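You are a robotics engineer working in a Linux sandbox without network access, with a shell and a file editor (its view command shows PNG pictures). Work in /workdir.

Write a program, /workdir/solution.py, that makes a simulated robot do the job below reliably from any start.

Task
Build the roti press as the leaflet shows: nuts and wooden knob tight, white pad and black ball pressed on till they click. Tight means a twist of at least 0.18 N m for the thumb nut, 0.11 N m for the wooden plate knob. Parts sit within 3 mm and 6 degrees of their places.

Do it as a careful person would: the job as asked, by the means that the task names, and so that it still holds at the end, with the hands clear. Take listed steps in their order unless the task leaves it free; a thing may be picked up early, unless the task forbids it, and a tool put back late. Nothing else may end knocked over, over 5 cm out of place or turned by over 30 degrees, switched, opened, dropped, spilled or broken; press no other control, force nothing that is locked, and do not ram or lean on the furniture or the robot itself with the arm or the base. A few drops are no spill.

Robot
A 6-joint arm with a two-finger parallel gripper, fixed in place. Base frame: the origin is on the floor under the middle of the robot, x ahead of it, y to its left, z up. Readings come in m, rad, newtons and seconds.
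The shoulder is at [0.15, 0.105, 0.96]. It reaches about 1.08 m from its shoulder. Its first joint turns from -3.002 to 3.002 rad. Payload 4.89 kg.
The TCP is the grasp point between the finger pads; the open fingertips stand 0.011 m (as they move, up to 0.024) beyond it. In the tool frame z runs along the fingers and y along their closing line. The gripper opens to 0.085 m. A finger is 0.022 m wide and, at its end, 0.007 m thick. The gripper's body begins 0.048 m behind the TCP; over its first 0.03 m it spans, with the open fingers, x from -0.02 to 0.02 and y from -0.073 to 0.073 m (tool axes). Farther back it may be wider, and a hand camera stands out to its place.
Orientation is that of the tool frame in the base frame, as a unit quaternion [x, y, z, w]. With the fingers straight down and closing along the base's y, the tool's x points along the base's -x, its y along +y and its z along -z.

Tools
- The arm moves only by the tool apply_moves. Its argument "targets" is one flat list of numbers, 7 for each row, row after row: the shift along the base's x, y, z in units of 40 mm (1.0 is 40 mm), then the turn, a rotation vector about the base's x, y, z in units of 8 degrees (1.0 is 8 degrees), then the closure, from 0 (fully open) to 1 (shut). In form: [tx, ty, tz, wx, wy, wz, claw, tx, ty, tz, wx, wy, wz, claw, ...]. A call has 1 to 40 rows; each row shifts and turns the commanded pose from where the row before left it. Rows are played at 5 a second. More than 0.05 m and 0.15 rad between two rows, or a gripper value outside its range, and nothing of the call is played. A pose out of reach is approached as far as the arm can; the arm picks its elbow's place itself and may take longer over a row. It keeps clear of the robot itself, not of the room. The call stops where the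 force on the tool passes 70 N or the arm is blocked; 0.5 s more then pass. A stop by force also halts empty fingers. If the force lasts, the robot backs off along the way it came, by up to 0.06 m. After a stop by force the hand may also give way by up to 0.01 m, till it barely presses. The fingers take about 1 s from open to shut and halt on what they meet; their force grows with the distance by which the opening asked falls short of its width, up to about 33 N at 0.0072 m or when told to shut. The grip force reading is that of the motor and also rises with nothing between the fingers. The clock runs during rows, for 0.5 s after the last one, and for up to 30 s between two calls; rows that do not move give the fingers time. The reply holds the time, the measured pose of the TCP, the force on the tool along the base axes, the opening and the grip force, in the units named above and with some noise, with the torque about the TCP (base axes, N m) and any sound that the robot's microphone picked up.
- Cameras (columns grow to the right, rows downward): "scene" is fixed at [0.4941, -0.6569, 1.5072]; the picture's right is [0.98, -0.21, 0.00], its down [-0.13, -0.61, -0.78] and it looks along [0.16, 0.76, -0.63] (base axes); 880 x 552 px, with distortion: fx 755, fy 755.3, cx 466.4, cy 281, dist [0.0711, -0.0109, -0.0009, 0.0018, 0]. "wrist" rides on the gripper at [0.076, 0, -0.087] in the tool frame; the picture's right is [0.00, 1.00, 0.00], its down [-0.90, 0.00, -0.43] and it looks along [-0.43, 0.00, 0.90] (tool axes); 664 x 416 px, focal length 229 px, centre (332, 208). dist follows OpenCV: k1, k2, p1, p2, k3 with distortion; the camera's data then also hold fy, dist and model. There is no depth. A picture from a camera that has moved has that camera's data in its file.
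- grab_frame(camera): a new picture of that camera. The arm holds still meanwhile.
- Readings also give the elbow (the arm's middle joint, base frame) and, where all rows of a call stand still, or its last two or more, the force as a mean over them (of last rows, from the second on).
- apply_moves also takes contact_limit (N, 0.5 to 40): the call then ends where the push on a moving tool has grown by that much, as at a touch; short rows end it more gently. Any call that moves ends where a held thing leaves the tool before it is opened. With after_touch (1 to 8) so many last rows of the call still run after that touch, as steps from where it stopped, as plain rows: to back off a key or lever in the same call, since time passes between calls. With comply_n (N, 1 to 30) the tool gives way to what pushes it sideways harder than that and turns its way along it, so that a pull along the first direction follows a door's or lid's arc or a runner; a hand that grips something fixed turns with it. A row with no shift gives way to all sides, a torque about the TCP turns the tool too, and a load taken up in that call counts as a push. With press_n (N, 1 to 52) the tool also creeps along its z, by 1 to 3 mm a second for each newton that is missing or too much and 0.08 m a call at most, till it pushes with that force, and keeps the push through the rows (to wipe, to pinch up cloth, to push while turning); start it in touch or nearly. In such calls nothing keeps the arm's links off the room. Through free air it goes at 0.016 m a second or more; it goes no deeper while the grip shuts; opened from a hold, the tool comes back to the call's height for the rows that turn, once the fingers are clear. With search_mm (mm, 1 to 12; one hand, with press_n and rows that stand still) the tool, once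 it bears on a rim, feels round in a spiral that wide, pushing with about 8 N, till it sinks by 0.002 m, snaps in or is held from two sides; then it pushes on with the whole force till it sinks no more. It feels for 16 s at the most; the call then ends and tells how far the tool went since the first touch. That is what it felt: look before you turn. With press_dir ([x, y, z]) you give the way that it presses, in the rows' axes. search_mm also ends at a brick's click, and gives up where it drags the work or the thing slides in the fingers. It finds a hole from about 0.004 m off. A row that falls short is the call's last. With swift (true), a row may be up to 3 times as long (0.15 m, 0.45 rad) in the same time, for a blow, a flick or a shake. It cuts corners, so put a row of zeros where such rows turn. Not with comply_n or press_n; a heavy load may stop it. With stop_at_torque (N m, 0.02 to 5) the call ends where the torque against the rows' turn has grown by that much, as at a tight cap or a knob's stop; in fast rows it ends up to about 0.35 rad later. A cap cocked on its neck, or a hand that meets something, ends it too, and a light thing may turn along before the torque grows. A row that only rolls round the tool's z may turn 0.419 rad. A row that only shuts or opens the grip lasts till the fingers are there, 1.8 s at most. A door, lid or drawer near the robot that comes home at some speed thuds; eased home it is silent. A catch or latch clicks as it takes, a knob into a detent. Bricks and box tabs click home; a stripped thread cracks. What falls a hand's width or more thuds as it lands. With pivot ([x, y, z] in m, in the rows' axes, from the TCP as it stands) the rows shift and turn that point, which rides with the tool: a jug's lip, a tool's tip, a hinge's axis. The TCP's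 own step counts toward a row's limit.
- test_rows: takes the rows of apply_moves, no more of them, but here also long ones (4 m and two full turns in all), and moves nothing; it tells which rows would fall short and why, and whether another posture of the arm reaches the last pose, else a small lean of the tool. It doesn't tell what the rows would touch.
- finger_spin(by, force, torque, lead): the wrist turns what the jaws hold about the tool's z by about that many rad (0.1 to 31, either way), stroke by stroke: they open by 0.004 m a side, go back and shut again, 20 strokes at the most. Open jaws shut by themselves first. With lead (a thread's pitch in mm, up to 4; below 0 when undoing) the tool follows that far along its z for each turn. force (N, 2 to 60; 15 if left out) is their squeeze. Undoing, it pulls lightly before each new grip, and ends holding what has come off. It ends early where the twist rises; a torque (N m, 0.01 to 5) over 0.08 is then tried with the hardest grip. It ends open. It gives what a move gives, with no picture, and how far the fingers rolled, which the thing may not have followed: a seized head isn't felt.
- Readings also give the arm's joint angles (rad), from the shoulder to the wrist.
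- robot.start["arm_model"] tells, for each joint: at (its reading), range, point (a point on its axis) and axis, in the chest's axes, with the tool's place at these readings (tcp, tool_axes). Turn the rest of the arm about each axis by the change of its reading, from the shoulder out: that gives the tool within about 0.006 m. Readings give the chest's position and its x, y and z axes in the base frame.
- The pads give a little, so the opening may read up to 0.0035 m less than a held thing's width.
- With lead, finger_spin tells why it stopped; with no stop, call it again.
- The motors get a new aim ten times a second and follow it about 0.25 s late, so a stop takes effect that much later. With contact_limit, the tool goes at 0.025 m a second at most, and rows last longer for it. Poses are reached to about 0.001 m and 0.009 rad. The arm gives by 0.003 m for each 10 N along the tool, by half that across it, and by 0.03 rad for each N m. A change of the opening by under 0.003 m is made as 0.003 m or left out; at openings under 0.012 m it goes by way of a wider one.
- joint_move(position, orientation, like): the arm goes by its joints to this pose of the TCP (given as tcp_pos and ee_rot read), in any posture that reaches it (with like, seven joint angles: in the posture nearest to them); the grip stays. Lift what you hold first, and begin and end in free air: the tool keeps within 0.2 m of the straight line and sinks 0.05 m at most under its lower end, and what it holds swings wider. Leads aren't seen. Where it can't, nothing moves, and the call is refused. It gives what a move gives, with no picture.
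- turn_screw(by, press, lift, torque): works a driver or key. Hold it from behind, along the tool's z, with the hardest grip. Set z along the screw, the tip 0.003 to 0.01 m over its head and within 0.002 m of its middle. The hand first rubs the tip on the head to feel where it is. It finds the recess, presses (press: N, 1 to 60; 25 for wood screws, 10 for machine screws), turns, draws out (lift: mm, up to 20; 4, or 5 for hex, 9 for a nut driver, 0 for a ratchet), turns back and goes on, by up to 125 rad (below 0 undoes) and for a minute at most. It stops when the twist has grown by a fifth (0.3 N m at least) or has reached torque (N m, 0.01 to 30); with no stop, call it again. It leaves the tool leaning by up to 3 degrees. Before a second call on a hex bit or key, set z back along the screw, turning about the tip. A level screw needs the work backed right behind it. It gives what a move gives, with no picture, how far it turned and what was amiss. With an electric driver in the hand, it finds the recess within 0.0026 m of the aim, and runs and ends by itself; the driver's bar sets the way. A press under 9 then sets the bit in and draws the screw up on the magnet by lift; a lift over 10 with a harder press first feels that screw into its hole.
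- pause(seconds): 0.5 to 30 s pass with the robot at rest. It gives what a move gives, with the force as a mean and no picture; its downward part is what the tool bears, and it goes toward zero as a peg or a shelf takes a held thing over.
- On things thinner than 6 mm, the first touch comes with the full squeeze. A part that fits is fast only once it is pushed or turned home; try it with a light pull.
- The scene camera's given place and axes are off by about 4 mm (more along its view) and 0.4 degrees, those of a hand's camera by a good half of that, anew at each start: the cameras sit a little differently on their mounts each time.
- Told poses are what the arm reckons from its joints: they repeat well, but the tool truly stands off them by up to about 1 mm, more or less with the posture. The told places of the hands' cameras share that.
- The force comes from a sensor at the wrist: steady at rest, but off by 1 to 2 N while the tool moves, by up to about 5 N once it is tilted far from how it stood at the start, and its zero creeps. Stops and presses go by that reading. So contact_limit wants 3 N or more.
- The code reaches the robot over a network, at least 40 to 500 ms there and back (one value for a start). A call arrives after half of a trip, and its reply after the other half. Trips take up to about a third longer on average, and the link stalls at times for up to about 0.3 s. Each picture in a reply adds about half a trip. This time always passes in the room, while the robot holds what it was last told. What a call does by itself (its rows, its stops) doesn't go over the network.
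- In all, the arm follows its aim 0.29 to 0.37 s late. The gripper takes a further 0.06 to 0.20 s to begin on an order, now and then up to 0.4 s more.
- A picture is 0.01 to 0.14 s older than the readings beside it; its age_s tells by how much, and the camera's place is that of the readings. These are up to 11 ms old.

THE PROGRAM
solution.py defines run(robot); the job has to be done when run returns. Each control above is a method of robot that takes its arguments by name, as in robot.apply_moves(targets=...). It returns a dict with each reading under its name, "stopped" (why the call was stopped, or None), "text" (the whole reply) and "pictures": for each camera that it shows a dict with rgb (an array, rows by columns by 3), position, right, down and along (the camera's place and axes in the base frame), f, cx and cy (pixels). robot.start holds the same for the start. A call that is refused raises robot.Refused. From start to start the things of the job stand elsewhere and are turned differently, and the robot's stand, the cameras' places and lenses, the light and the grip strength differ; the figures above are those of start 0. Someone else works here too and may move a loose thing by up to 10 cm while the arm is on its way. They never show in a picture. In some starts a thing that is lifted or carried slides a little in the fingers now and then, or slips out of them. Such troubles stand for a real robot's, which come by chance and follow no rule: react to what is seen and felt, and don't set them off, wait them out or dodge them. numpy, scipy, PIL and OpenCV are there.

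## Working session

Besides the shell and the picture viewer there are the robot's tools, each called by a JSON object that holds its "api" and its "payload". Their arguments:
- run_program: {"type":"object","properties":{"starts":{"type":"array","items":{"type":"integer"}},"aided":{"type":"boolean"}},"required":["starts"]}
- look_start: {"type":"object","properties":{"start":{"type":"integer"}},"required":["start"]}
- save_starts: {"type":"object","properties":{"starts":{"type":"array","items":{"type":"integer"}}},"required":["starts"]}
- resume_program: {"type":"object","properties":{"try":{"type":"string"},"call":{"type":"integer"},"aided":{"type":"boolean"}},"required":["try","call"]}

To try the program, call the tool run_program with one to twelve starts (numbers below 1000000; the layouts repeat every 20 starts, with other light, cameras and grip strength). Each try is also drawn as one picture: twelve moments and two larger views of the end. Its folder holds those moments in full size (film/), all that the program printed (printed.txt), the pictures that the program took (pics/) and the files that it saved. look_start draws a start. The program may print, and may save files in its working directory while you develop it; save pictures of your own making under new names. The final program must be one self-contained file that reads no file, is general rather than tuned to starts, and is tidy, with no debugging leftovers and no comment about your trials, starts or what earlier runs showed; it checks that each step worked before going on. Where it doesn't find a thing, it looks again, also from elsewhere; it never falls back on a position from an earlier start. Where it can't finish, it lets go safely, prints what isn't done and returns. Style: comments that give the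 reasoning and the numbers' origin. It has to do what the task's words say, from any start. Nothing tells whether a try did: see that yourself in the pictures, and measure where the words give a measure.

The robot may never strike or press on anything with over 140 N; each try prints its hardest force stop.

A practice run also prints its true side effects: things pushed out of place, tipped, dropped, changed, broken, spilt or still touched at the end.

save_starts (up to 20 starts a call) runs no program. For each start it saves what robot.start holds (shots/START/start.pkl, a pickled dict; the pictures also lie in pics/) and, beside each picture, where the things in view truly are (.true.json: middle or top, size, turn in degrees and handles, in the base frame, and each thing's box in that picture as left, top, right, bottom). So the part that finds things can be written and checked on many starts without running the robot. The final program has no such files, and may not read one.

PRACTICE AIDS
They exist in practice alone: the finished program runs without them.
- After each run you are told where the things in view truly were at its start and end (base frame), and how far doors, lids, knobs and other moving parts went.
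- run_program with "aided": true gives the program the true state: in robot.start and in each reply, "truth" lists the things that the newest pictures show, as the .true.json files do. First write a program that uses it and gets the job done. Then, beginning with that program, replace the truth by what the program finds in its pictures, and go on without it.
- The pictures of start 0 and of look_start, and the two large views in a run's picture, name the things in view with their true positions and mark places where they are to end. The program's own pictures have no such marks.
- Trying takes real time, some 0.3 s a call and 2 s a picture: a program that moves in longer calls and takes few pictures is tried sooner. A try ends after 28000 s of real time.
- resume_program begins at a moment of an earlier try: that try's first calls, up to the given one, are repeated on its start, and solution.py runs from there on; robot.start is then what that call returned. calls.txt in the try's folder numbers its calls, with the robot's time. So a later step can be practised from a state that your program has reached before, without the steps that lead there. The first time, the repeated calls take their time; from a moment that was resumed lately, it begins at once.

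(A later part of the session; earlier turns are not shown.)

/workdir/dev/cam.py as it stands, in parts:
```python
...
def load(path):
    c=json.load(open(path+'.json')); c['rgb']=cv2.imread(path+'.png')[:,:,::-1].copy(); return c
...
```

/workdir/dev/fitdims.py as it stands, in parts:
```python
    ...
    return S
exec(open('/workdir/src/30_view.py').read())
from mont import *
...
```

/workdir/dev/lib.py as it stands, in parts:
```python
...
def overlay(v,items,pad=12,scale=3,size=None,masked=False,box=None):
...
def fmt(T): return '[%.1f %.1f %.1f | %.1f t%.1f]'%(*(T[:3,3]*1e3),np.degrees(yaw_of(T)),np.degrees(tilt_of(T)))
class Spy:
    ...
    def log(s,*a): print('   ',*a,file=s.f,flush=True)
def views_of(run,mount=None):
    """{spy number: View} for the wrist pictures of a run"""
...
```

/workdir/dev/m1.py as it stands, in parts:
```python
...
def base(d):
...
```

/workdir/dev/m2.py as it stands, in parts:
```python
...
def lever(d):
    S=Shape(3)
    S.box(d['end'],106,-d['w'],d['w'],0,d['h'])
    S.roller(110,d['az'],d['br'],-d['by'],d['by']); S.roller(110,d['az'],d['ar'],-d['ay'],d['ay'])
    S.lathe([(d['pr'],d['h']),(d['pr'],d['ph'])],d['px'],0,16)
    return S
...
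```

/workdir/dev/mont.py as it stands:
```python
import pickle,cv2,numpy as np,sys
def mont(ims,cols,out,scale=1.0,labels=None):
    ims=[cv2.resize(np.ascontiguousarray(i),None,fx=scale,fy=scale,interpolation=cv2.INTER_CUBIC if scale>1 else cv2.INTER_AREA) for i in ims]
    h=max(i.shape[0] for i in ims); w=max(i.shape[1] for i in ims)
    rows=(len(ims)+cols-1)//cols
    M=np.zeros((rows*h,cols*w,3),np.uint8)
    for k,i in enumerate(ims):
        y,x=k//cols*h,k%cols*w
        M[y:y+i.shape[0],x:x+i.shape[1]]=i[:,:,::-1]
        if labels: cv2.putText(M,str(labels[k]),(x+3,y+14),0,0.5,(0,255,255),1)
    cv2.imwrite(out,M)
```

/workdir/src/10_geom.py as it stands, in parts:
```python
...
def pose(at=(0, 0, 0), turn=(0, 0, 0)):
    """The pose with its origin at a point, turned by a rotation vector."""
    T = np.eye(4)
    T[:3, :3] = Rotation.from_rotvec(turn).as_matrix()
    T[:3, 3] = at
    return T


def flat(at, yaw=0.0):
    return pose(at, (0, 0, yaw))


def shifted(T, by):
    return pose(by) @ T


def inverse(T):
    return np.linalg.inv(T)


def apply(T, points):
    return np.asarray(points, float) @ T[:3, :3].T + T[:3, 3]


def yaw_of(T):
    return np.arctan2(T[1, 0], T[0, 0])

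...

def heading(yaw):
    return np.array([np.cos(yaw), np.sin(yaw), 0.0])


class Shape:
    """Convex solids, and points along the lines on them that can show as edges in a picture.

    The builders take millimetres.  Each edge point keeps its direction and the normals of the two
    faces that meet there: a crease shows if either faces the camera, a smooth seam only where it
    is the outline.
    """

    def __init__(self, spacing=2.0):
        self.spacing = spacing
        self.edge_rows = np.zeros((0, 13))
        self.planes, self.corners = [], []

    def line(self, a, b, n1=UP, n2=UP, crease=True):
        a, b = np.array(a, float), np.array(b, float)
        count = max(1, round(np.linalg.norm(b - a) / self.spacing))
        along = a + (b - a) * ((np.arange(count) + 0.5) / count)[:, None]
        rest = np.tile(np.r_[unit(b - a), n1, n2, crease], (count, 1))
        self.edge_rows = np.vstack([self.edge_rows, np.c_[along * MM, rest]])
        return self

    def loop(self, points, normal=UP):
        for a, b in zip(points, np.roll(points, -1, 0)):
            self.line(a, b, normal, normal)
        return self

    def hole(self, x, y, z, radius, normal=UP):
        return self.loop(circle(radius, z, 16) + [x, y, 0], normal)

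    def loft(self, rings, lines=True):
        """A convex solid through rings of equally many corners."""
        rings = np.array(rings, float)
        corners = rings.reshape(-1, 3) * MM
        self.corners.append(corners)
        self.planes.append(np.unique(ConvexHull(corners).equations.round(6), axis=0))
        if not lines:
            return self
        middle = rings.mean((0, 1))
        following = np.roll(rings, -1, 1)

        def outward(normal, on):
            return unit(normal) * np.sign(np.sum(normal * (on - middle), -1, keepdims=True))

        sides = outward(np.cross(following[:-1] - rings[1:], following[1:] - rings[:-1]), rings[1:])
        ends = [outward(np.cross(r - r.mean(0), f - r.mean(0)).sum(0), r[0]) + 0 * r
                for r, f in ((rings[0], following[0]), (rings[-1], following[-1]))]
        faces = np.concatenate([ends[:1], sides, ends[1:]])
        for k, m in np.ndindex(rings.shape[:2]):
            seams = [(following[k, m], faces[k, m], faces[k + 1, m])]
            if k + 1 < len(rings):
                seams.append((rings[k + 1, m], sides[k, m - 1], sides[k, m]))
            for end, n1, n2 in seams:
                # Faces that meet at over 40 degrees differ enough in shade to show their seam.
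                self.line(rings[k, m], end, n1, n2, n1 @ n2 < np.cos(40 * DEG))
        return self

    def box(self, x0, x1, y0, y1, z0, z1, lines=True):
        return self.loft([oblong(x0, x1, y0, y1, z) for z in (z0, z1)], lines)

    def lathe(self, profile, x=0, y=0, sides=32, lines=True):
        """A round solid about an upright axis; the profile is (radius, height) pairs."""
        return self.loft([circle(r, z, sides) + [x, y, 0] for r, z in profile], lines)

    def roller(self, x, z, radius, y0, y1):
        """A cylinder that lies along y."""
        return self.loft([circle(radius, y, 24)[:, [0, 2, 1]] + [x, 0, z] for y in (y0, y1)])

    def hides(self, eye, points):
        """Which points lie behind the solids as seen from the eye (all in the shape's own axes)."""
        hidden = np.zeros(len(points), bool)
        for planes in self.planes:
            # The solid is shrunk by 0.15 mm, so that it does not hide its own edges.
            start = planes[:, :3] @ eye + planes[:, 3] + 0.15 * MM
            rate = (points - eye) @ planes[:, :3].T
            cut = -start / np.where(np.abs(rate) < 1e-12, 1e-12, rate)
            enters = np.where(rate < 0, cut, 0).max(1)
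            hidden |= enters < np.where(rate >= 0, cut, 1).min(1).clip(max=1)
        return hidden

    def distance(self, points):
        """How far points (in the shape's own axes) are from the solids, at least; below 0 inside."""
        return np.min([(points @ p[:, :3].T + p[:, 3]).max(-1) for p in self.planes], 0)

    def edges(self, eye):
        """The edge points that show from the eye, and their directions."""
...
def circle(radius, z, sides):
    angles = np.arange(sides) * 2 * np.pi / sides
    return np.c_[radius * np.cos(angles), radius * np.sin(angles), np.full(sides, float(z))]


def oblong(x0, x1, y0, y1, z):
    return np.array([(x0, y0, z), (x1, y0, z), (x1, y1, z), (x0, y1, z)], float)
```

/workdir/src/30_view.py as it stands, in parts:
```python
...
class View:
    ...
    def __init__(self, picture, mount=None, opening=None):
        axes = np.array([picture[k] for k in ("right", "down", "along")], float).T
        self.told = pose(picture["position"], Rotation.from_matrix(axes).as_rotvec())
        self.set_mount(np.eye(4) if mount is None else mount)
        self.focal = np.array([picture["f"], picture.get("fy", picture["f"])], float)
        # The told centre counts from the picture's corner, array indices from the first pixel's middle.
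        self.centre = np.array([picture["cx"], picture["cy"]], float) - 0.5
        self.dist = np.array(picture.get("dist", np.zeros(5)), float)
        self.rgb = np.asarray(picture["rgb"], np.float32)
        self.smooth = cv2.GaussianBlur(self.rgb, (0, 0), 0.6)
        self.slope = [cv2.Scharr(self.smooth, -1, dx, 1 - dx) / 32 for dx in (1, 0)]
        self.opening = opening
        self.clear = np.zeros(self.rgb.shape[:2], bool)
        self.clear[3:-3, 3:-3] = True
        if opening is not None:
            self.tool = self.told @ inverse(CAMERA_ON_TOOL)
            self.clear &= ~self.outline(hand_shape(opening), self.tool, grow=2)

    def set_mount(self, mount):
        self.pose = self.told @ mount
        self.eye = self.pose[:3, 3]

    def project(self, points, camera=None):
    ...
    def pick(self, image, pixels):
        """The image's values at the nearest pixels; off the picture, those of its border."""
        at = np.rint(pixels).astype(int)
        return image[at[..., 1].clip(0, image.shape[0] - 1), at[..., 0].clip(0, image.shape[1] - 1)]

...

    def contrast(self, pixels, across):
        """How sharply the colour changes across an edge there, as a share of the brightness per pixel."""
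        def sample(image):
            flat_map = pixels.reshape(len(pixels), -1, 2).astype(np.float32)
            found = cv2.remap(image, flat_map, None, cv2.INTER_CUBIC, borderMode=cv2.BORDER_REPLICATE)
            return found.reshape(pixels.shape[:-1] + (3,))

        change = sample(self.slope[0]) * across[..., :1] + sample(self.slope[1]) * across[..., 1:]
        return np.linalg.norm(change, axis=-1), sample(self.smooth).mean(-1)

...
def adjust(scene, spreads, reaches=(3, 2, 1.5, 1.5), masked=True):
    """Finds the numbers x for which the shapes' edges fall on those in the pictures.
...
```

View /workdir/v/m.png

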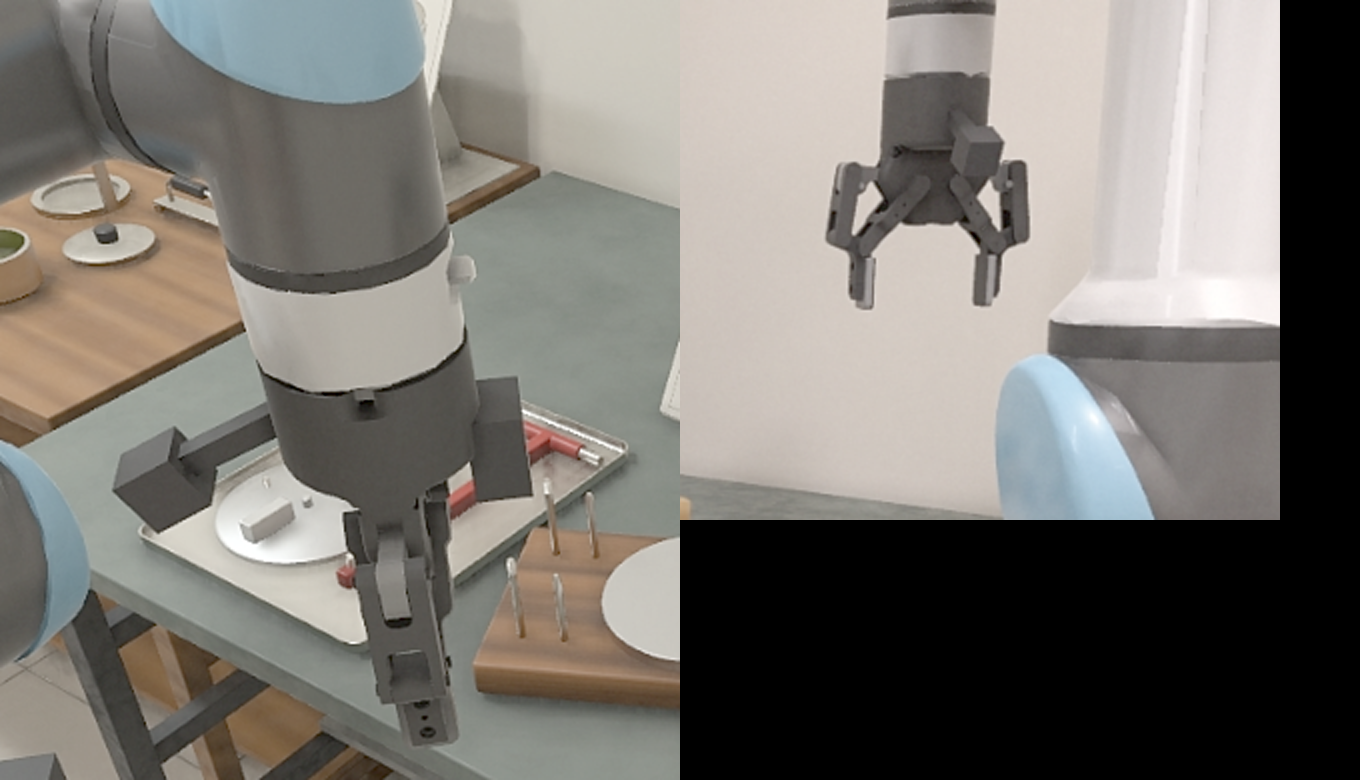

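```bash
cd /workdir; cp -r src /tmp/src_old; cat > src/00_head.py <<'E'
from functools import cached_property, lru_cache

import cv2
import numpy as np
from scipy.spatial import ConvexHull
from scipy.spatial.transform import Rotation

MM = 0.001
DEG = np.pi / 180
UP = np.array([0.0, 0.0, 1.0])
E
python - <<'E'
s=open('/workdir/src/10_geom.py').read()
s=s.replace('''def shifted(T, by):
    return pose(by) @ T
''','''def shifted(T, by):
    T = T.copy()
    T[:3, 3] += by
    return T


def raised(T, by):
    return shifted(T, by * UP)


def turned(T, turn):
    """The pose turned about its own origin by a rotation vector in base axes."""
    return shifted(pose(turn=turn) @ shifted(T, -T[:3, 3]), T[:3, 3])
''')
s=s.replace('''def heading(yaw):
    return np.array([np.cos(yaw), np.sin(yaw), 0.0])
''','''def heading(yaw):
    return np.array([np.cos(yaw), np.sin(yaw), 0.0])


def apart(a, b):
    """The level distance between points."""
    return np.linalg.norm((np.asarray(a) - b)[..., :2], axis=-1)


def grid(half, step):
    """Level shifts that fill a square."""
    span = np.arange(-round(half / step), round(half / step) + 1) * step
    return np.stack(np.meshgrid(span, span, [0.0]), -1)[:, :, 0]
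''')
s=s.replace('''        self.planes, self.corners = [], []
''','''        self.planes, self.corners = [], []
        self.points = np.zeros((0, 3))   # along all seams, seen or not: for telling what touches
''')
s=s.replace('''        self.planes.append(np.unique(ConvexHull(corners).equations.round(6), axis=0))
        if not lines:
            return self
        middle = rings.mean((0, 1))
        following = np.roll(rings, -1, 1)
''','''        bounds = np.c_[np.vstack([np.eye(3), -np.eye(3)]), np.r_[-corners.max(0), corners.min(0)]]
        self.planes.append(np.unique(np.vstack([ConvexHull(corners).equations, bounds]).round(6), axis=0))
        following = np.roll(rings, -1, 1)
        for a, b in ((rings, following), (rings[:-1], rings[1:])):
            shares = np.linspace(0, 1, int(np.linalg.norm(b - a, axis=-1).max() / 6) + 2)
            along = (a + (b - a) * shares[:, None, None, None]).reshape(-1, 3)
            self.points = np.unique(np.vstack([self.points, along * MM]).round(4), axis=0)
        if not lines:
            return self
        middle = rings.mean((0, 1))
''')
s=s.replace('''    def hides(self, eye, points):''','''    @cached_property
    def middle(self):
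        return (self.points.min(0) + self.points.max(0)) / 2

    @cached_property
    def size(self):
        return np.ptp(self.points, axis=0)

    def hides(self, eye, points):''')
open('/workdir/src/10_geom.py','w').write(s)
E
cat > src/20_models.py <<'E'


# ---------------------------------------------------------------- the kit and the hand
# Sizes are in mm, measured in close pictures of the parts.  Each part's origin is the middle of
# its underside as it stands in the finished press; x runs along the press, towards the long studs.

BOARD_TOP = 32      # the blocks stand on it
DISC_TOP = 45       # the lower press plate
AXLE_X = 110        # middle of each pair of blocks, from the middle of the base
BLOCK_Y = 50
HOLE_X = 16         # stud (outer) and plain pin (inner), from the middle of a block
LOW_H, TALL_H, CAP_H = 21, 49, 13
PLATE_H, PAD_H, LEVER_H = 7, 21, 15
STICKS_OUT = 10     # how far each stud or peg stands out of the face that its part sits on
KNOB_Y, BALL_X = -50.5, -122.5
TRAY_FLOOR, TRAY_RIM = 4, 13.5


def base_shape():
    """Edges are rounded, so they show about 1 mm under the faces they bound."""
    shape = Shape(3)
    shape.box(-155, 155, -85, 85, 0, 30.6, lines=False).loop(oblong(-155, 155, -84.8, 84.8, 30.6))
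    shape.lathe([(75, 30), (75, 44)], lines=False).loop(circle(75, 44, 96))
    for end, block in ((-1, LOW_H), (1, TALL_H)):
        top = BOARD_TOP + block + CAP_H + STICKS_OUT - 1
        for y in (-BLOCK_Y, BLOCK_Y):
            # The shanks mirror the wood; only the threaded heads and the pins' tips stand out.
            shape.lathe([(3, top - 10), (3, top)], end * (AXLE_X + HOLE_X), y, 16)
            shape.lathe([(2.8, 30), (2.8, top - 10)], end * (AXLE_X + HOLE_X), y, 8, lines=False)
            shape.lathe([(2.8, 30), (2.8, top - 12), (1.7, top - 9)], end * (AXLE_X - HOLE_X), y, 8, lines=False)
            shape.hole(end * (AXLE_X - HOLE_X), y, top - 8.9, 1.7)
    return shape


def block_shape(height):
    shape = Shape().box(-25.9, 25.9, -9.9, 9.9, 0, height)
    for x in (-1, 1):
        shape.hole(x * HOLE_X, 0, height, 3.3).line((x * 5.3, -10, height), (x * 5.3, 10, height))
    return shape


def cap_shape():
    shape = Shape().box(-25.7, 25.7, -9.7, 9.7, 0, CAP_H)
    for x in (-1, 1):
        shape.hole(x * HOLE_X, 0, CAP_H, 3.4)
    return shape


def plate_shape():
    shape = Shape(3).lathe([(75, 0), (75, PLATE_H)], sides=64)
    shape.box(18.5, 61, -6, 6, 7, 27).box(-99.5, -18.5, -6, 6, 7, 27).box(-106, -68.6, -15.4, 15.4, 2, 12.4)
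    shape.roller(-AXLE_X, 8.5, 7.9, -37.5, 37.5).roller(-AXLE_X, 8.5, 4.9, -59.5, 59.5)
    return shape.lathe([(3, 7), (3, 16)], sides=16).lathe([(2.3, 7), (2.3, 16)], 0, KNOB_Y, 16)


def lever_shape():
    shape = Shape(3).box(-134, 103, -7, 7, 0, LEVER_H)
    shape.roller(AXLE_X, 8, 7.8, -37.5, 37.5).roller(AXLE_X, 8, 4.9, -59.5, 59.5)
    return shape.lathe([(3.7, 15), (3.7, 24)], BALL_X, 0, 16)


def nut_shape():
    return Shape().lathe([(7, 0), (7, 6)], lines=False).lathe([(12.9, 6), (12.9, 15)]).hole(0, 0, 15, 2.85)


def knob_shape():
    return Shape().lathe([(8, 0), (8, 15.5)]).lathe([(14, 15.5), (14, 26.5), (10, 31)])


def pad_shape():
    return Shape().lathe([(12, 0), (12, PAD_H - 0.5)])


def ball_shape():
    return Shape().lathe([(9, 0), (9, 9)]).lathe([(11, 9), (15, 16), (15, 28), (8, 34.5)])


def tray_shape(x, y):
    """A wall 10 mm wide round the floor.  The corners are round, so the rim's lines stop short of them."""
    shape = Shape(6)
    for s in (1, -1):
        shape.box(s * x, s * (x - 10), -y, y, 0, TRAY_RIM, lines=False)
        shape.box(-x, x, s * y, s * (y - 10), 0, TRAY_RIM, lines=False)
        shape.line((s * x, 15 - y, TRAY_RIM), (s * x, y - 15, TRAY_RIM))
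        shape.line((15 - x, s * y, TRAY_RIM), (x - 15, s * y, TRAY_RIM))
    return shape


def leaflet_shape():
    """An A3 sheet that leans back by 30 degrees, with the room behind it that its stand takes."""
    shape = Shape(12).loft([oblong(0, 200, -210, 210, 0), oblong(148, 152, -210, 210, 257)], lines=False)
    return shape.loop(np.array([(0, -210, 1), (0, 210, 1), (148, 210, 257), (148, -210, 257)]))


class Kind:
    """A kind of part.

    'tint' is its colour and how far that may stray, as logarithms of brightness, red over green and
    blue over green, less those of the base's steel disc.  'period' is the turn after which it looks
    the same, 0 for a round one.  A grip is (point between the pads, own axis along which the
    fingers close, width, how far the fingertips go beyond the point); the best comes first.
    """

    def __init__(self, name, count, shape, tint, period, grips):
        self.name, self.count, self.shape, self.tint, self.period = name, count, shape, np.array(tint), period
        self.grips = [(np.array(at) * MM, axis, width * MM, beyond * MM) for at, axis, width, beyond in grips]


WOOD = (-0.65, 0.21, -0.35), (0.85, 0.11, 0.2)
BLACK = (-1.45, 0.015, 0.0), (0.7, 0.085, 0.16)
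BRASS = (-0.65, 0.24, -0.85), (0.9, 0.18, 0.42)
RED = (-0.65, 0.8, -0.05), (1.0, 0.5, 0.3)
WHITE = (0.0, 0.0, 0.0), (0.7, 0.1, 0.13)

LOW = Kind("low block", 2, block_shape(LOW_H), WOOD, np.pi, [((0, 0, 13), 1, 20, 6), ((0, 0, 13), 0, 52, 5)])
TALL = Kind("tall block", 2, block_shape(TALL_H), WOOD, np.pi, [((0, 0, 38), 1, 20, 8), ((0, 0, 38), 0, 52, 8)])
CAP = Kind("cap", 4, cap_shape(), BLACK, np.pi, [((0, 0, 7.5), 0, 52, 4.5), ((0, 0, 7.5), 1, 20, 4.5)])
PLATE = Kind("upper plate", 1, plate_shape(), WHITE, 2 * np.pi, [((-30, 0, 19), 1, 14, 8)])
LEVER = Kind("lever", 1, lever_shape(), RED, 2 * np.pi, [((20, 0, 8), 1, 14, 5)])
NUT = Kind("thumb nut", 4, nut_shape(), BRASS, 0, [((0, 0, 10.5), 1, 26, 5.5)])
KNOB = Kind("wooden knob", 1, knob_shape(), WOOD, 0, [((0, 0, 21), 1, 28, 6)])
PAD = Kind("white pad", 1, pad_shape(), WHITE, 0, [((0, 0, 13), 1, 24, 5)])
BALL = Kind("black ball", 1, ball_shape(), BLACK, 0, [((0, 0, 22), 1, 32, 7.5)])
KINDS = (PLATE, LEVER, LOW, TALL, CAP, NUT, KNOB, PAD, BALL)

BASE_SHAPE, LEAFLET_SHAPE = base_shape(), leaflet_shape()
DISC_SHAPE = Shape(3).loop(circle(75, 0, 96))
TRAY_SHAPES = tray_shape(165.5, 123.5), tray_shape(159.5, 122.5)   # for the small parts, for the long ones

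# The hand camera in tool axes, as the robot's description gives it.
CAMERA_ON_TOOL = pose((0.07575, 0, -0.087), Rotation.from_euler("YZ", (-25.57, 90), degrees=True).as_rotvec())


def finger_reach(opening):
    """How far the fingertips stand beyond the TCP: they swing on 57.5 mm links, 11 mm when open."""
    return np.sqrt(0.0575 ** 2 - (opening / 2 - 0.0055) ** 2) - 0.033


@lru_cache(None)
def fingers_in_view(opening_mm):
    """The fingers and their links, drawn amply, for masking them in the hand camera's pictures."""
    half, tip = opening_mm / 2, finger_reach(opening_mm * MM) / MM
    shape = Shape()
    for s in (1, -1):
        shape.loft([oblong(-11, 11, s * half, s * (half + 7), tip),
                    oblong(-11, 11, s * half, s * (half + 19), tip - 38)], lines=False)
        shape.loft([oblong(-20, 20, s * (half - 1), s * (half + 40), tip - 38),
                    oblong(-20, 20, 0, s * 75, -70)], lines=False)
    return shape


@lru_cache(None)
def hand_shape(opening_mm):
    """The whole hand, for keeping clear: fingers, links, body, camera, and the box opposite the camera."""
    half, tip = opening_mm / 2, finger_reach(opening_mm * MM) / MM
    shape = Shape()
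    for s in (1, -1):
        for rings in ([(9, 7, tip), (11, 7, tip - 3), (11, 7, tip - 8)], [(11, 14, tip - 8), (11, 17, tip - 37)]):
            shape.loft([oblong(-x, x, s * half, s * (half + thick), z) for x, thick, z in rings], lines=False)
        shape.loft([oblong(-20, 20, s * half, s * (half + 30), tip - 37), oblong(-20, 20, 0, s * 73, -50),
                    oblong(-20, 20, 0, s * 73, -95)], lines=False)
    shape.lathe([(41, -150), (41, -85)], sides=12, lines=False).box(-63, -37, -22, 22, -148, -88, lines=False)
    return shape.loft([oblong(37, 106, -19, 19, -125), oblong(58, 106, -19, 19, -92),
                       oblong(72, 93, -19, 19, -76)], lines=False)
E
python - <<'E'
s=open('/workdir/src/30_view.py').read()
s=s.replace("self.clear &= ~self.outline(hand_shape(opening), self.tool, grow=2)","self.clear &= ~self.outline(fingers_in_view(round(opening / MM)), self.tool, grow=2)")
s=s.replace('''        self.rgb = np.asarray(picture["rgb"], np.float32)
        self.smooth = cv2.GaussianBlur(self.rgb, (0, 0), 0.6)
''','''        self.rgb = np.asarray(picture["rgb"])
        self.smooth = cv2.GaussianBlur(self.rgb.astype(np.float32), (0, 0), 0.6)
        self.stroke_maps = {}
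''')
s=s.replace('''    def contrast(self, pixels, across):''','''    @cached_property
    def tints(self):
        """Logarithms of brightness, red over green and blue over green: a colour cast only adds to them."""
        logs = np.log(cv2.GaussianBlur(self.smooth, (0, 0), 0.7) + 8)
        return np.dstack([logs.mean(-1), logs[..., 0] - logs[..., 1], logs[..., 2] - logs[..., 1]])

    def strokes(self, slack):
        """Eight maps, one for each way across: is there such an edge within 'slack' pixels (0..255)?"""
        if slack not in self.stroke_maps:
            light = self.smooth.mean(-1) + 20
            change = [np.linalg.norm(self.slope[0] * float(np.cos(a)) + self.slope[1] * float(np.sin(a)), axis=-1)
                      for a in np.arange(8) * np.pi / 8]
            maps = [np.clip(((change[k] - change[k - 4]) / light - 0.015) / 0.06, 0, 1) * self.clear for k in range(8)]
            block = np.ones((2 * slack + 1, 2 * slack + 1), np.uint8)
            self.stroke_maps[slack] = np.array([cv2.GaussianBlur(cv2.dilate((m * 255).astype(np.uint8), block),
                                                                 (0, 0), 0.8 * slack) for m in maps])
        return self.stroke_maps[slack]

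    def rating(self, points):
        """How well points can be seen here: near and from above is best; 0 where they are out of sight."""
        towards = self.eye - points
        return self.pick(self.clear, self.project(points)) * towards[..., 2] / np.sum(towards ** 2, -1)

    def contrast(self, pixels, across):''')
s+='''

def refine(views, shape, T, spreads, others=(), reaches=(4, 3, 2, 1.5, 1.5)):
    """A better pose for a shape, and its support.  The spreads are mm along and degrees about its own axes."""
    spreads = np.array(spreads) * [MM, MM, MM, DEG, DEG, DEG]
    free = np.eye(6)[spreads > 0]

    def moved(x):
        return T @ pose(x @ free[:, :3], x @ free[:, 3:])

    x, support = adjust(lambda x: [(v, v.pose, shape, moved(x), others) for v in views], free @ spreads, reaches)
    return moved(x), support


def scan(views, shape, poses, half, step, slack=1):
    """Slides each of the poses over a level square; returns the one with most edges in the pictures."""
    shifts = grid(half, step).reshape(-1, 3)
    best_score, best = 0.0, poses[0]
    for T in poses:
        hits, count = np.zeros(len(shifts)), 20   # a few points alone prove nothing
        for view in views:
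            own, _, across = view.edges(shape, T)
            some = slice(None, None, len(own) // 60 + 1)
            ways = np.rint(np.arctan2(across[some, 1], across[some, 0]) / (np.pi / 8)).astype(int) % 8
            maps = view.strokes(slack)
            at = np.rint(view.project(apply(T, own[some])[:, None] + shifts)).astype(int)
            hits += maps[ways[:, None], at[..., 1].clip(0, maps.shape[1] - 1),
                         at[..., 0].clip(0, maps.shape[2] - 1)].sum(0) / 255
            count += len(ways)
        if hits.max() / count > best_score:
            best_score, best = hits.max() / count, shifted(T, shifts[hits.argmax()])
    return best_score, best


def best_views(views, point, count=3):
    rated = sorted(((view.rating(point), k) for k, view in enumerate(views)), reverse=True)
    return [views[k] for rating, k in rated[:count] if rating > 0]


def yaws(at, period, step):
    """Upright poses at a point, through one period; a round thing needs only one."""
    return [flat(at, yaw) for yaw in np.arange(0, period + 1e-9, step)]
'''
open('/workdir/src/30_view.py','w').write(s)
E
cat > src/40_bench.py <<'E'


# ---------------------------------------------------------------- what stands on the table

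class Thing:
    def __init__(self, shape, T, kind=None):
        self.shape, self.T, self.kind = shape, T, kind

    @property
    def middle(self):
        return apply(self.T, self.shape.middle)


def gap_between(shape, T, other, place, enough=0.03):
    """The gap between two shapes, below 0 where they overlap; 'enough' if it is at least that."""
    gaps = [enough]
    for a, b, into in ((shape, other, inverse(place) @ T), (other, shape, inverse(T) @ place)):
        points = apply(into, a.points)
        points = points[np.all(np.abs(points - b.middle) < b.size / 2 + enough, 1)]
        if len(points):
            gaps.append(b.distance(points).min())
    return min(gaps)


class Bench:
    """The table and the things on it, as found in pictures."""

    CELL = 4 * MM

    def __init__(self):
        self.level = None     # height of the table top
        self.white = None     # tint of the base's disc
        self.area = None      # the table top's outline
        self.base = None
        self.leaflets, self.trays, self.loose, self.fitted = [], [], [], []

    def things(self):
        return [self.base] + self.leaflets + self.trays + self.loose + self.fitted

    def floor(self, point):
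        """The height of the tray's floor or of the table under a point."""
        for tray in self.trays:
            if np.all(np.abs(apply(inverse(tray.T), point))[:2] < tray.shape.size[:2] / 2):
                return self.level + TRAY_FLOOR * MM
        return self.level

    def inside(self, point):
        """How far a point is from the table's edge; below 0 beyond it."""
        return cv2.pointPolygonTest(self.area, (float(point[0]), float(point[1])), True)

    def move_base(self, T):
        for part in self.fitted:
            part.T = T @ inverse(self.base.T) @ part.T
        self.base.T = T

    # ---- colours

    def shows(self, tint, tints):
        return np.sum(((tints - self.white - tint[0]) / tint[1]) ** 2, -1) < 1

    def tints_from_above(self, views, points):
        """The tints at points, each from the view that sees it best."""
        ratings = np.array([view.rating(points) for view in views])
        tints = np.full(points.shape, -9.0)
        for k, view in enumerate(views):
            best = (ratings.argmax(0) == k) & (ratings[k] > 0)
            tints[best] = view.pick(view.tints, view.project(points[best]))
        return tints

    def filled(self, views, kind, T):
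        """The share of a part's outline that has its colour."""
        inner = [view.tints[view.outline(kind.shape, T) & view.clear] for view in views]
        return np.mean(np.r_[self.shows(kind.tint, np.vstack(inner)), False])

    # ---- the big things

    @staticmethod
    def discs(views, tiles, count):
        """The likeliest places of a 150 mm disc, such as both plates have; the tiles are 0.12 m wide."""
        found = [scan(best_views(views, at), DISC_SHAPE, [flat(at)], 0.06, 6 * MM, 3) for at in tiles]
        return [T[:3, 3] for score, T in sorted(found, key=lambda f: -f[0])[:count] if score > 0.3]

    def find_base(self, views, around, levels, half=0.48):
        tiles = [[*(around + shift)[:2], level + 0.044] for level in levels
                 for shift in grid(half, 0.12).reshape(-1, 3)]
        found = []
        for at in self.discs(views, np.array(tiles), 5):
            seeing = best_views(views, at)
            _, T = scan(seeing, BASE_SHAPE, yaws(at - 0.044 * UP, 2 * np.pi, 3 * DEG), 8 * MM, 4 * MM, 2)
            # The board looks the same both ways round; only the studs' heights differ.
            found += [refine(seeing, BASE_SHAPE, turned(T, turn * UP), (4, 4, 8, 0, 0, 3), reaches=(6, 4, 3, 2))
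                      for turn in (0, np.pi)]
        T, support = max(found, key=lambda f: f[1], default=(None, 0))
        return T if support > 0.3 else None

    def calibrate(self, views, T):
        """Fits the camera's mount and the base's pose together; the views must differ in turn and lean."""
        def scene(x):
            return [(view, view.told @ pose(x[:3], x[3:6]), BASE_SHAPE, T @ flat(x[6:9], x[9]), ()) for view in views]

        x, support = adjust(scene, [2.5 * MM] * 3 + [0.25 * DEG] * 3 + [4 * MM] * 3 + [2 * DEG], (8, 6, 4, 3, 2, 2, 1.5, 1.5))
        mount = pose(x[:3], x[3:6])
        for view in views:
            view.set_mount(mount)
        self.base = Thing(BASE_SHAPE, T @ flat(x[6:9], x[9]))
        self.level = self.base.T[2, 3]
        self.white = np.median(self.tints_from_above(views, apply(self.base.T, circle(50, DISC_TOP, 60) * MM)), 0)
        return mount, support

    def find_table(self, views):
        """The table is what has the commonest colour round the base; its outline is convex."""
        points = self.base.T[:3, 3] + grid(1.0, 0.01)
        tints = self.tints_from_above(views, points)
        ring = tints[np.abs(apart(points, self.base.T[:3, 3]) - 0.19) < 0.02]
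        alike = np.sum(((ring[:, None] - ring) / (0.4, 0.045, 0.06)) ** 2, -1) < 1
        colour = np.median(ring[alike[alike.sum(1).argmax()]], 0)
        mask = np.sum(((tints - colour) / (0.6, 0.05, 0.08)) ** 2, -1) < 1
        mask = cv2.morphologyEx(mask.astype(np.uint8), cv2.MORPH_OPEN, np.ones((3, 3), np.uint8))
        _, labels = cv2.connectedComponents(mask)
        near = labels[(mask > 0) & (apart(points, self.base.T[:3, 3]) < 0.3)]
        own = np.vstack([points[np.isin(labels, near)], apply(self.base.T, BASE_SHAPE.corners[0])])
        self.area = cv2.convexHull(own[:, :2].astype(np.float32))

    def find_leaflet(self, views):
        """It stands behind the base and faces the robot, more or less."""
        away = np.arctan2(self.base.T[1, 3], self.base.T[0, 3])
        at = self.base.T[:3, 3] + 0.25 * heading(away)
        found = []
        for shift in grid(0.18, 0.18).reshape(-1, 3):
            poses = [flat(at + shift, away + turn) for turn in np.arange(-60, 61, 3) * DEG]
            found.append(scan(best_views(views, at + shift, 4), LEAFLET_SHAPE, poses, 0.09, 9 * MM, 3))
        T = max(found, key=lambda f: f[0])[1]
        T, support = refine(best_views(views, T[:3, 3], 5), LEAFLET_SHAPE, T, (9, 9, 0, 0, 0, 3), reaches=(9, 6, 4, 3, 2))
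        self.leaflets = [Thing(LEAFLET_SHAPE, T)] if support > 0.25 else []
        return support

    def find_trays(self, views):
        """One lies under the small parts, one under the plate and the lever."""
        self.trays = []
        for shape, long in zip(TRAY_SHAPES, (False, True)):
            parts = [part.middle for part in self.loose if (part.kind in (PLATE, LEVER)) == long]
            if parts:
                at = np.r_[np.median(parts, 0)[:2], self.level]
                seeing = best_views(views, at, 4)
                _, T = scan(seeing, shape, yaws(at, np.pi, 3 * DEG), 0.12, 6 * MM, 3)
                T, support = refine(seeing, shape, T, (6, 6, 0, 0, 0, 3), reaches=(7, 5, 3, 2))
                if support > 0.4:
                    self.trays.append(Thing(shape, T))

    # ---- the parts

    def judge(self, views, kind, T, spreads=(3, 3, 3, 0, 0, 6), reaches=(3, 2, 1.5)):
        """A part's refined pose, and how well edges and colour bear it out (0..1)."""
        spreads = np.array(spreads) * [1, 1, 1, 1, 1, kind.period > 0]
        T, support = refine(views, kind.shape, T, spreads, reaches=reaches)
        return T, support * min(1, self.filled(views, kind, T) / 0.6) if views else 0.0

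    def candidates(self, views, kind, points, tints):
        """Places where there may be an upright part of this kind, as (score, pose)."""
        height = self.level + TRAY_FLOOR * MM / 2
        coloured = self.shows(kind.tint, tints).astype(np.float32)
        every = {PLATE: 30, LEVER: 18}.get(kind, 7)   # cells to a tile: 120, 72 or 28 mm
        shares = cv2.blur(coloured, (every, every))[::every, ::every]
        tiles = points[::every, ::every][shares > (0.08 if kind is LEVER else 0.12)] * [1, 1, 0] + height * UP
        if kind is PLATE:
            discs = self.discs(views, tiles + PLATE_H * MM * UP, 3)
            return [scan(best_views(views, at), kind.shape, yaws(at - PLATE_H * MM * UP, kind.period, 3 * DEG),
                         6 * MM, 3 * MM) for at in discs]
        if kind is LEVER:
            # Its red bar gives the direction but for a half turn.
            red = points[coloured > 0]
            along = np.linalg.eigh(np.cov(red[:, :2].T))[1][:, 1] if len(red) > 2 else (1, 0)
            turns = np.arctan2(along[1], along[0]) + np.r_[-12:13:2, 168:193:2] * DEG
            return [scan(best_views(views, at), kind.shape, [flat(at, turn) for turn in turns], 0.04, 4 * MM, 2)
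                    for at in tiles]
        return [scan(best_views(views, at), kind.shape, yaws(at, kind.period, 10 * DEG), 0.016, 2 * MM) for at in tiles]

    def find_parts(self, views, wanted, around, half):
        """Adds to the loose parts up to wanted[kind] more, from a square about a point."""
        points = grid(half, self.CELL) + [*around[:2], self.level + 0.015]
        tints = self.tints_from_above(views, points)
        outline = np.zeros(points.shape[:2], np.uint8)
        cv2.fillConvexPoly(outline, np.rint((self.area - points[0, 0, :2]) / self.CELL).astype(np.int32), 1)
        tints[outline == 0] = -9
        for thing in [self.base] + self.leaflets + self.loose:
            tints[thing.shape.distance(apply(inverse(thing.T), points)) < 4 * MM] = -9
        found = []
        for kind in (kind for kind in KINDS if wanted.get(kind)):
            rough = sorted(self.candidates(views, kind, points, tints), key=lambda f: -f[0])
            tried = []
            for score, T in rough:
                if score > 0.2 and len(tried) < 2 * wanted[kind] + 4 and all(apart(T[:3, 3], t) > 8 * MM for t in tried):
                    tried.append(T[:3, 3])
                    found.append((*self.judge(best_views(views, T[:3, 3]), kind, T), kind))
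        wanted = dict(wanted)
        for T, score, kind in sorted(found, key=lambda f: -f[1]):
            free = all(gap_between(kind.shape, T, t.shape, t.T) > -3 * MM
                       for t in [self.base] + self.leaflets + self.loose)
            if score > 0.35 and wanted[kind] and free and abs(T[2, 3] - self.level - 2 * MM) < 7 * MM:
                wanted[kind] -= 1
                self.loose.append(Thing(kind.shape, T, kind))
                self.loose[-1].score = score
        return found
E
cat > dev/t_survey.py <<'E'
exec(open('/workdir/dev/lib.py').read())
NAMES={'upper press plate':(PLATE,21.5),'press lever':(LEVER,8.5),'low bearing block':(LOW,0),'tall bearing block':(TALL,0),'bearing cap':(CAP,0),'thumb nut':(NUT,0),'pressure pad':(PAD,0)}
def truth(s):
    tr=json.load(open(f'shots/{s}/pics/000_scene.true.json'))['things']
    return [(NAMES[t['name']][0],flat([*t['centre'][:2],t['foot_top_z'][0]],t['yaw']*DEG)@pose((NAMES[t['name']][1]*MM,0,0))) for t in tr if t['name'] in NAMES]
def plan_pic(b,vs,half=0.62,step=0.0025):
    P=b.base.T[:3,3]+grid(half,step)+[0,0,0.012]; R=np.array([v.rating(P) for v in vs]); im=np.zeros(P.shape,np.uint8)
    for k,v in enumerate(vs):
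        m=(R.argmax(0)==k)&(R[k]>0); im[m]=v.pick(v.rgb,v.project(P[m]))
    px=lambda p:np.rint((p[...,:2]-P[0,0,:2])/step).astype(np.int32)
    cv2.polylines(im,[px(b.area)],True,(255,255,0))
    for t in b.things():
        for c in t.shape.corners: cv2.polylines(im,[cv2.convexHull(px(apply(t.T,c)))],True,(0,255,0))
    return im[::-1]
if __name__=='__main__':
  ims=[]
  for s in map(int,sys.argv[1:]):
    V=views_of(f'runs/008_start{s}'); vs=[V[k] for k in V]; vs=[v for v in vs if v.opening]
    b=Bench(); t=[time.time()]
    T=b.find_base(vs[:4],np.array([0.55,0.2,0]),[0.74]); t.append(time.time())
    M,q=b.calibrate(vs,T); t.append(time.time()); b.find_table(vs[:4]); t.append(time.time()); ql=b.find_leaflet(vs); t.append(time.time())
    f=b.find_parts(vs,{k:k.count for k in KINDS},b.base.T[:3,3],0.7); t.append(time.time()); b.find_trays(vs); t.append(time.time())
    print(s,fmt(b.base.T),'%.2f leaflet %.2f'%(q,ql),len(b.loose),len(b.trays),np.diff(t))
    tr=truth(s); out=[]
    for p in b.loose:
        d=[(T[:3,3]-p.T[:3,3])*1e3 for k,T in tr if k is p.kind]
        out.append('%s %.2f %s'%(p.kind.name.split()[-1 if 'block' not in p.kind.name else 0],p.score,'%.0f/%.0f'%tuple((lambda e:(np.hypot(*e[:2]),e[2]))(min(d,key=np.linalg.norm))) if d else ''))
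    print('  ',', '.join(out))
    rest=[(round(sc,2),k.name) for T,sc,k in f if not any(p.T is T for p in b.loose) and all(apart(T[:3,3],p.T[:3,3])>0.004 or p.kind is not k for p in b.loose)]
    print('   rejected',sorted(rest)[::-1][:5])
    ims.append(plan_pic(b,vs))
  mont(ims,3,'v/m.png')
E
python dev/t_survey.py 0 1 2 3 5 6
```

```text
0 [598.8 221.9 737.5 | 161.3 t0.0] 0.87 leaflet 0.67 17 2 [5.3  0.34 0.04 1.92 9.91 1.97]
   low 0.92 2/2, low 0.92 3/2, tall 0.90 3/2, nut 0.89 3/2, cap 0.89 3/3, knob 0.87 , cap 0.87 3/2, cap 0.87 2/2, cap 0.87 2/2, lever 0.86 1/2, nut 0.86 3/2, ball 0.85 , nut 0.85 3/3, pad 0.85 4/4, tall 0.81 3/2, plate 0.73 2/3, nut 0.56 5/4
   rejected [(np.float64(0.69), 'lever'), (np.float64(0.62), 'wooden knob'), (np.float64(0.61), 'low block'), (np.float64(0.6), 'low block'), (np.float64(0.6), 'low block')]
1 [496.9 224.4 737.3 | 35.4 t0.0] 0.90 leaflet 0.56 16 2 [ 4.87  0.28  0.03  2.01 10.66  1.53]
   tall 0.92 2/2, nut 0.92 2/1, tall 0.92 2/2, nut 0.92 2/2, cap 0.91 3/3, low 0.91 2/2, nut 0.90 2/1, nut 0.89 2/2, low 0.88 2/1, ball 0.88 , pad 0.87 2/2, cap 0.87 2/2, cap 0.87 3/2, cap 0.86 2/2, plate 0.85 2/2, knob 0.82 
   rejected [(np.float64(0.64), 'cap'), (np.float64(0.63), 'cap'), (np.float64(0.55), 'low block'), (np.float64(0.52), 'wooden knob'), (np.float64(0.51), 'wooden knob')]
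2 [509.5 148.8 736.9 | 59.8 t0.0] 0.94 leaflet 0.65 16 2 [ 5.1   0.28  0.03  1.52 11.98  2.29]
   tall 0.94 2/3, low 0.93 2/2, low 0.93 2/3, nut 0.93 2/3, nut 0.91 1/3, tall 0.90 3/2, pad 0.89 2/3, cap 0.88 2/3, nut 0.88 2/2, knob 0.88 , cap 0.88 2/2, nut 0.87 2/3, cap 0.87 2/3, ball 0.85 , cap 0.85 2/2, plate 0.76 2/4
   rejected [(np.float64(0.58), 'wooden knob'), (np.float64(0.58), 'cap'), (np.float64(0.57), 'wooden knob'), (np.float64(0.53), 'low block'), (np.float64(0.51), 'cap')]
3 [645.8 332.8 736.2 | -38.4 t0.0] 0.91 leaflet 0.59 15 1 [ 3.54  0.3   0.03  1.56 10.63  0.87]
   cap 0.96 3/4, low 0.94 3/4, tall 0.94 3/4, cap 0.93 3/3, cap 0.93 2/4, tall 0.92 3/3, low 0.91 2/4, pad 0.91 3/4, nut 0.90 3/4, nut 0.89 3/4, nut 0.89 3/4, knob 0.88 , nut 0.86 3/4, cap 0.85 3/4, ball 0.83 
   rejected [(np.float64(0.65), 'cap'), (np.float64(0.59), 'wooden knob'), (np.float64(0.58), 'cap'), (np.float64(0.56), 'low block'), (np.float64(0.54), 'low block')]
5 [643.7 249.9 738.6 | 51.0 t0.0] 0.89 leaflet 0.64 14 2 [4.09 0.29 0.03 1.61 8.41 2.22]
   tall 0.94 0/0, cap 0.93 0/1, tall 0.93 1/1, pad 0.92 0/1, nut 0.92 1/2, cap 0.91 0/1, low 0.90 1/1, lever 0.90 1/2, knob 0.86 , cap 0.84 1/1, ball 0.84 , cap 0.84 0/1, plate 0.70 1/2, low 0.63 4/2
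   rejected [(np.float64(0.61), 'cap'), (np.float64(0.58), 'low block'), (np.float64(0.57), 'tall block'), (np.float64(0.55), 'wooden knob'), (np.float64(0.47), 'tall block')]
6 [528.5 210.0 735.2 | -39.9 t0.0] 0.92 leaflet 0.60 16 2 [ 4.28  0.3   0.03  1.7  10.34  1.78]
   tall 0.96 1/4, cap 0.94 1/5, tall 0.94 2/4, low 0.93 1/4, nut 0.93 1/5, low 0.93 1/4, nut 0.92 1/4, cap 0.92 1/5, nut 0.92 1/4, cap 0.91 1/4, pad 0.90 1/5, cap 0.85 1/5, ball 0.85 , knob 0.85 , plate 0.82 2/4, nut 0.69 1/4
   rejected [(np.float64(0.73), 'cap'), (np.float64(0.59), 'cap'), (np.float64(0.57), 'wooden knob'), (np.float64(0.55), 'wooden knob'), (np.float64(0.55), 'tall block')]
```

View /workdir/v/m.png

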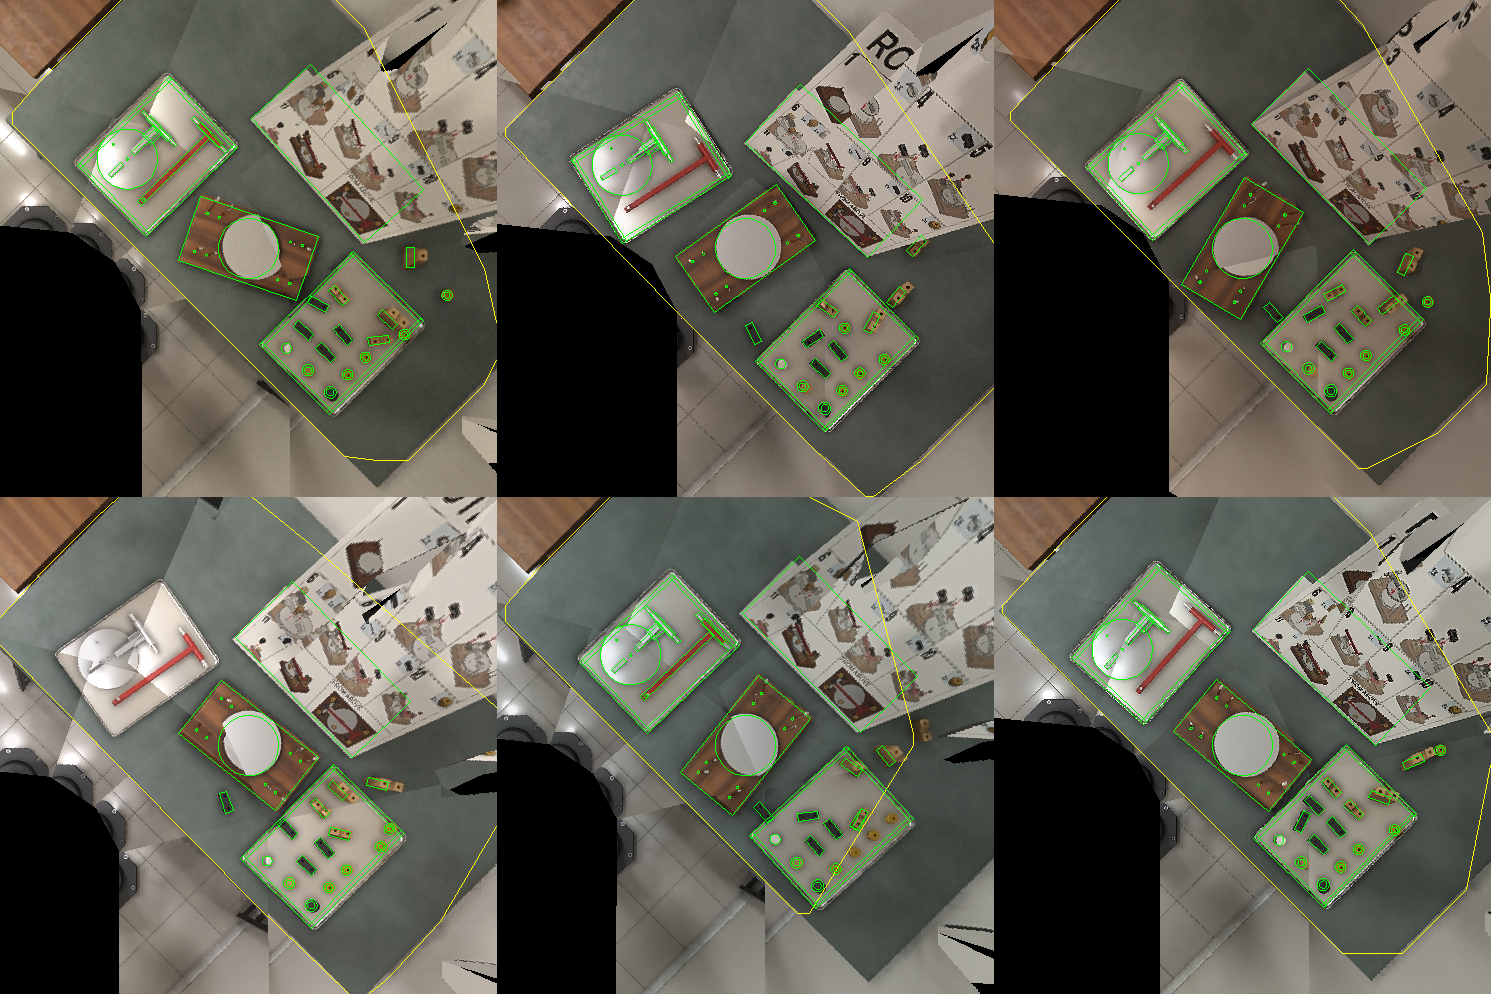

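```bash
cd /workdir; python - <<'E'
s=open('/workdir/src/40_bench.py').read()
a=s.index("        _, labels = cv2.connectedComponents(mask)"); b=s.index("    def find_leaflet")
s=s[:a]+'''        _, labels, sizes, _ = cv2.connectedComponentsWithStats(mask)
        patches = (mask > 0) & (sizes[labels, cv2.CC_STAT_AREA] > 40)   # specks on walls and floor are smaller
        own = np.vstack([points[patches], apply(self.base.T, BASE_SHAPE.corners[0])])
        self.area = cv2.convexHull(own[:, :2].astype(np.float32))

'''+s[b:]
a=s.index("            # Its red bar gives"); b=s.index("        return [scan(best_views(views, at), kind.shape, yaws(at, kind.period, 10")
s=s[:a]+'''            found, red = [], points[coloured > 0]
            for at in tiles:
                # The red bar gives the direction but for a half turn.
                along = np.linalg.eigh(np.cov(red[apart(red, at) < 0.07, :2].T))[1][:, 1]
                turns = np.arctan2(along[1], along[0]) + np.r_[-8:9:2, 172:189:2] * DEG
                found.append(scan(best_views(views, at), kind.shape, [flat(at, t) for t in turns], 0.04, 4 * MM, 2))
            return found
'''+s[b:]
s=s.replace('''        self.leaflets = [Thing(LEAFLET_SHAPE, T)] if support > 0.25 else []
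        return support
''','''        self.leaflets = [Thing(LEAFLET_SHAPE, T)] if support > 0.25 else []
        return support

    def mask_leaflet(self, view):
        """The leaflet shows the same parts as lie on the table; it is blanked out."""
        for leaflet in self.leaflets:
            if np.all((apply(leaflet.T, leaflet.shape.corners[0]) - view.eye) @ view.pose[:3, 2] > 0.02):
                view.clear &= ~view.outline(leaflet.shape, leaflet.T)
        return view
''')
open('/workdir/src/40_bench.py','w').write(s)
s=open('/workdir/dev/t_survey.py').read()
s=s.replace("ql=b.find_leaflet(vs);","ql=b.find_leaflet(vs); [b.mask_leaflet(v) for v in vs]; b.find_table(vs);").replace("(round(sc,2),k.name)","(round(float(sc),2),k.name)").replace("print('  ',', '.join(out))","print('  ',', '.join(o for o,p in zip(out,b.loose) if p.score<0.83 or p.kind in (PLATE,LEVER)))")
open('/workdir/dev/t_survey.py','w').write(s)
E
cat > /tmp/a.py <<'E'
__name__='x'
exec(open('/workdir/dev/t_survey.py').read())
ims=[]
for s in (3,5,0):
    V=views_of(f'runs/008_start{s}'); vs=[V[k] for k in V]; vs=[v for v in vs if v.opening]
    b=Bench(); T=b.find_base(vs[:4],np.array([0.55,0.2,0]),[0.74],0.24); b.calibrate(vs,T)
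    T=[T for k,T in truth(s) if k is PLATE][0]; T[2,3]=b.level+0.004
    bv=best_views(vs,T[:3,3]); T,q=refine(bv,PLATE.shape,T,(3,3,3,0,0,3))
    print(q,b.filled(bv,PLATE,T),scan(bv,DISC_SHAPE,[raised(T,0.007)],0.012,0.006,3)[0],scan(bv,DISC_SHAPE,[raised(T,0.005)],0.012,0.003,2)[0])
    ims+=[overlay(v,[(PLATE.shape,T)],size=(480,330)) for v in bv]
mont(ims,3,'v/m.png')
E
python /tmp/a.py
```

```text
0.7604068517437558 0.9984268200065097 0.7496925397377886 0.7379008073817762
0.6951422887693985 0.9972735018460664 0.731922525107604 0.7218077474892396
0.7321086286208278 0.8991262907069102 0.7758488761358202 0.7626016260162601
```

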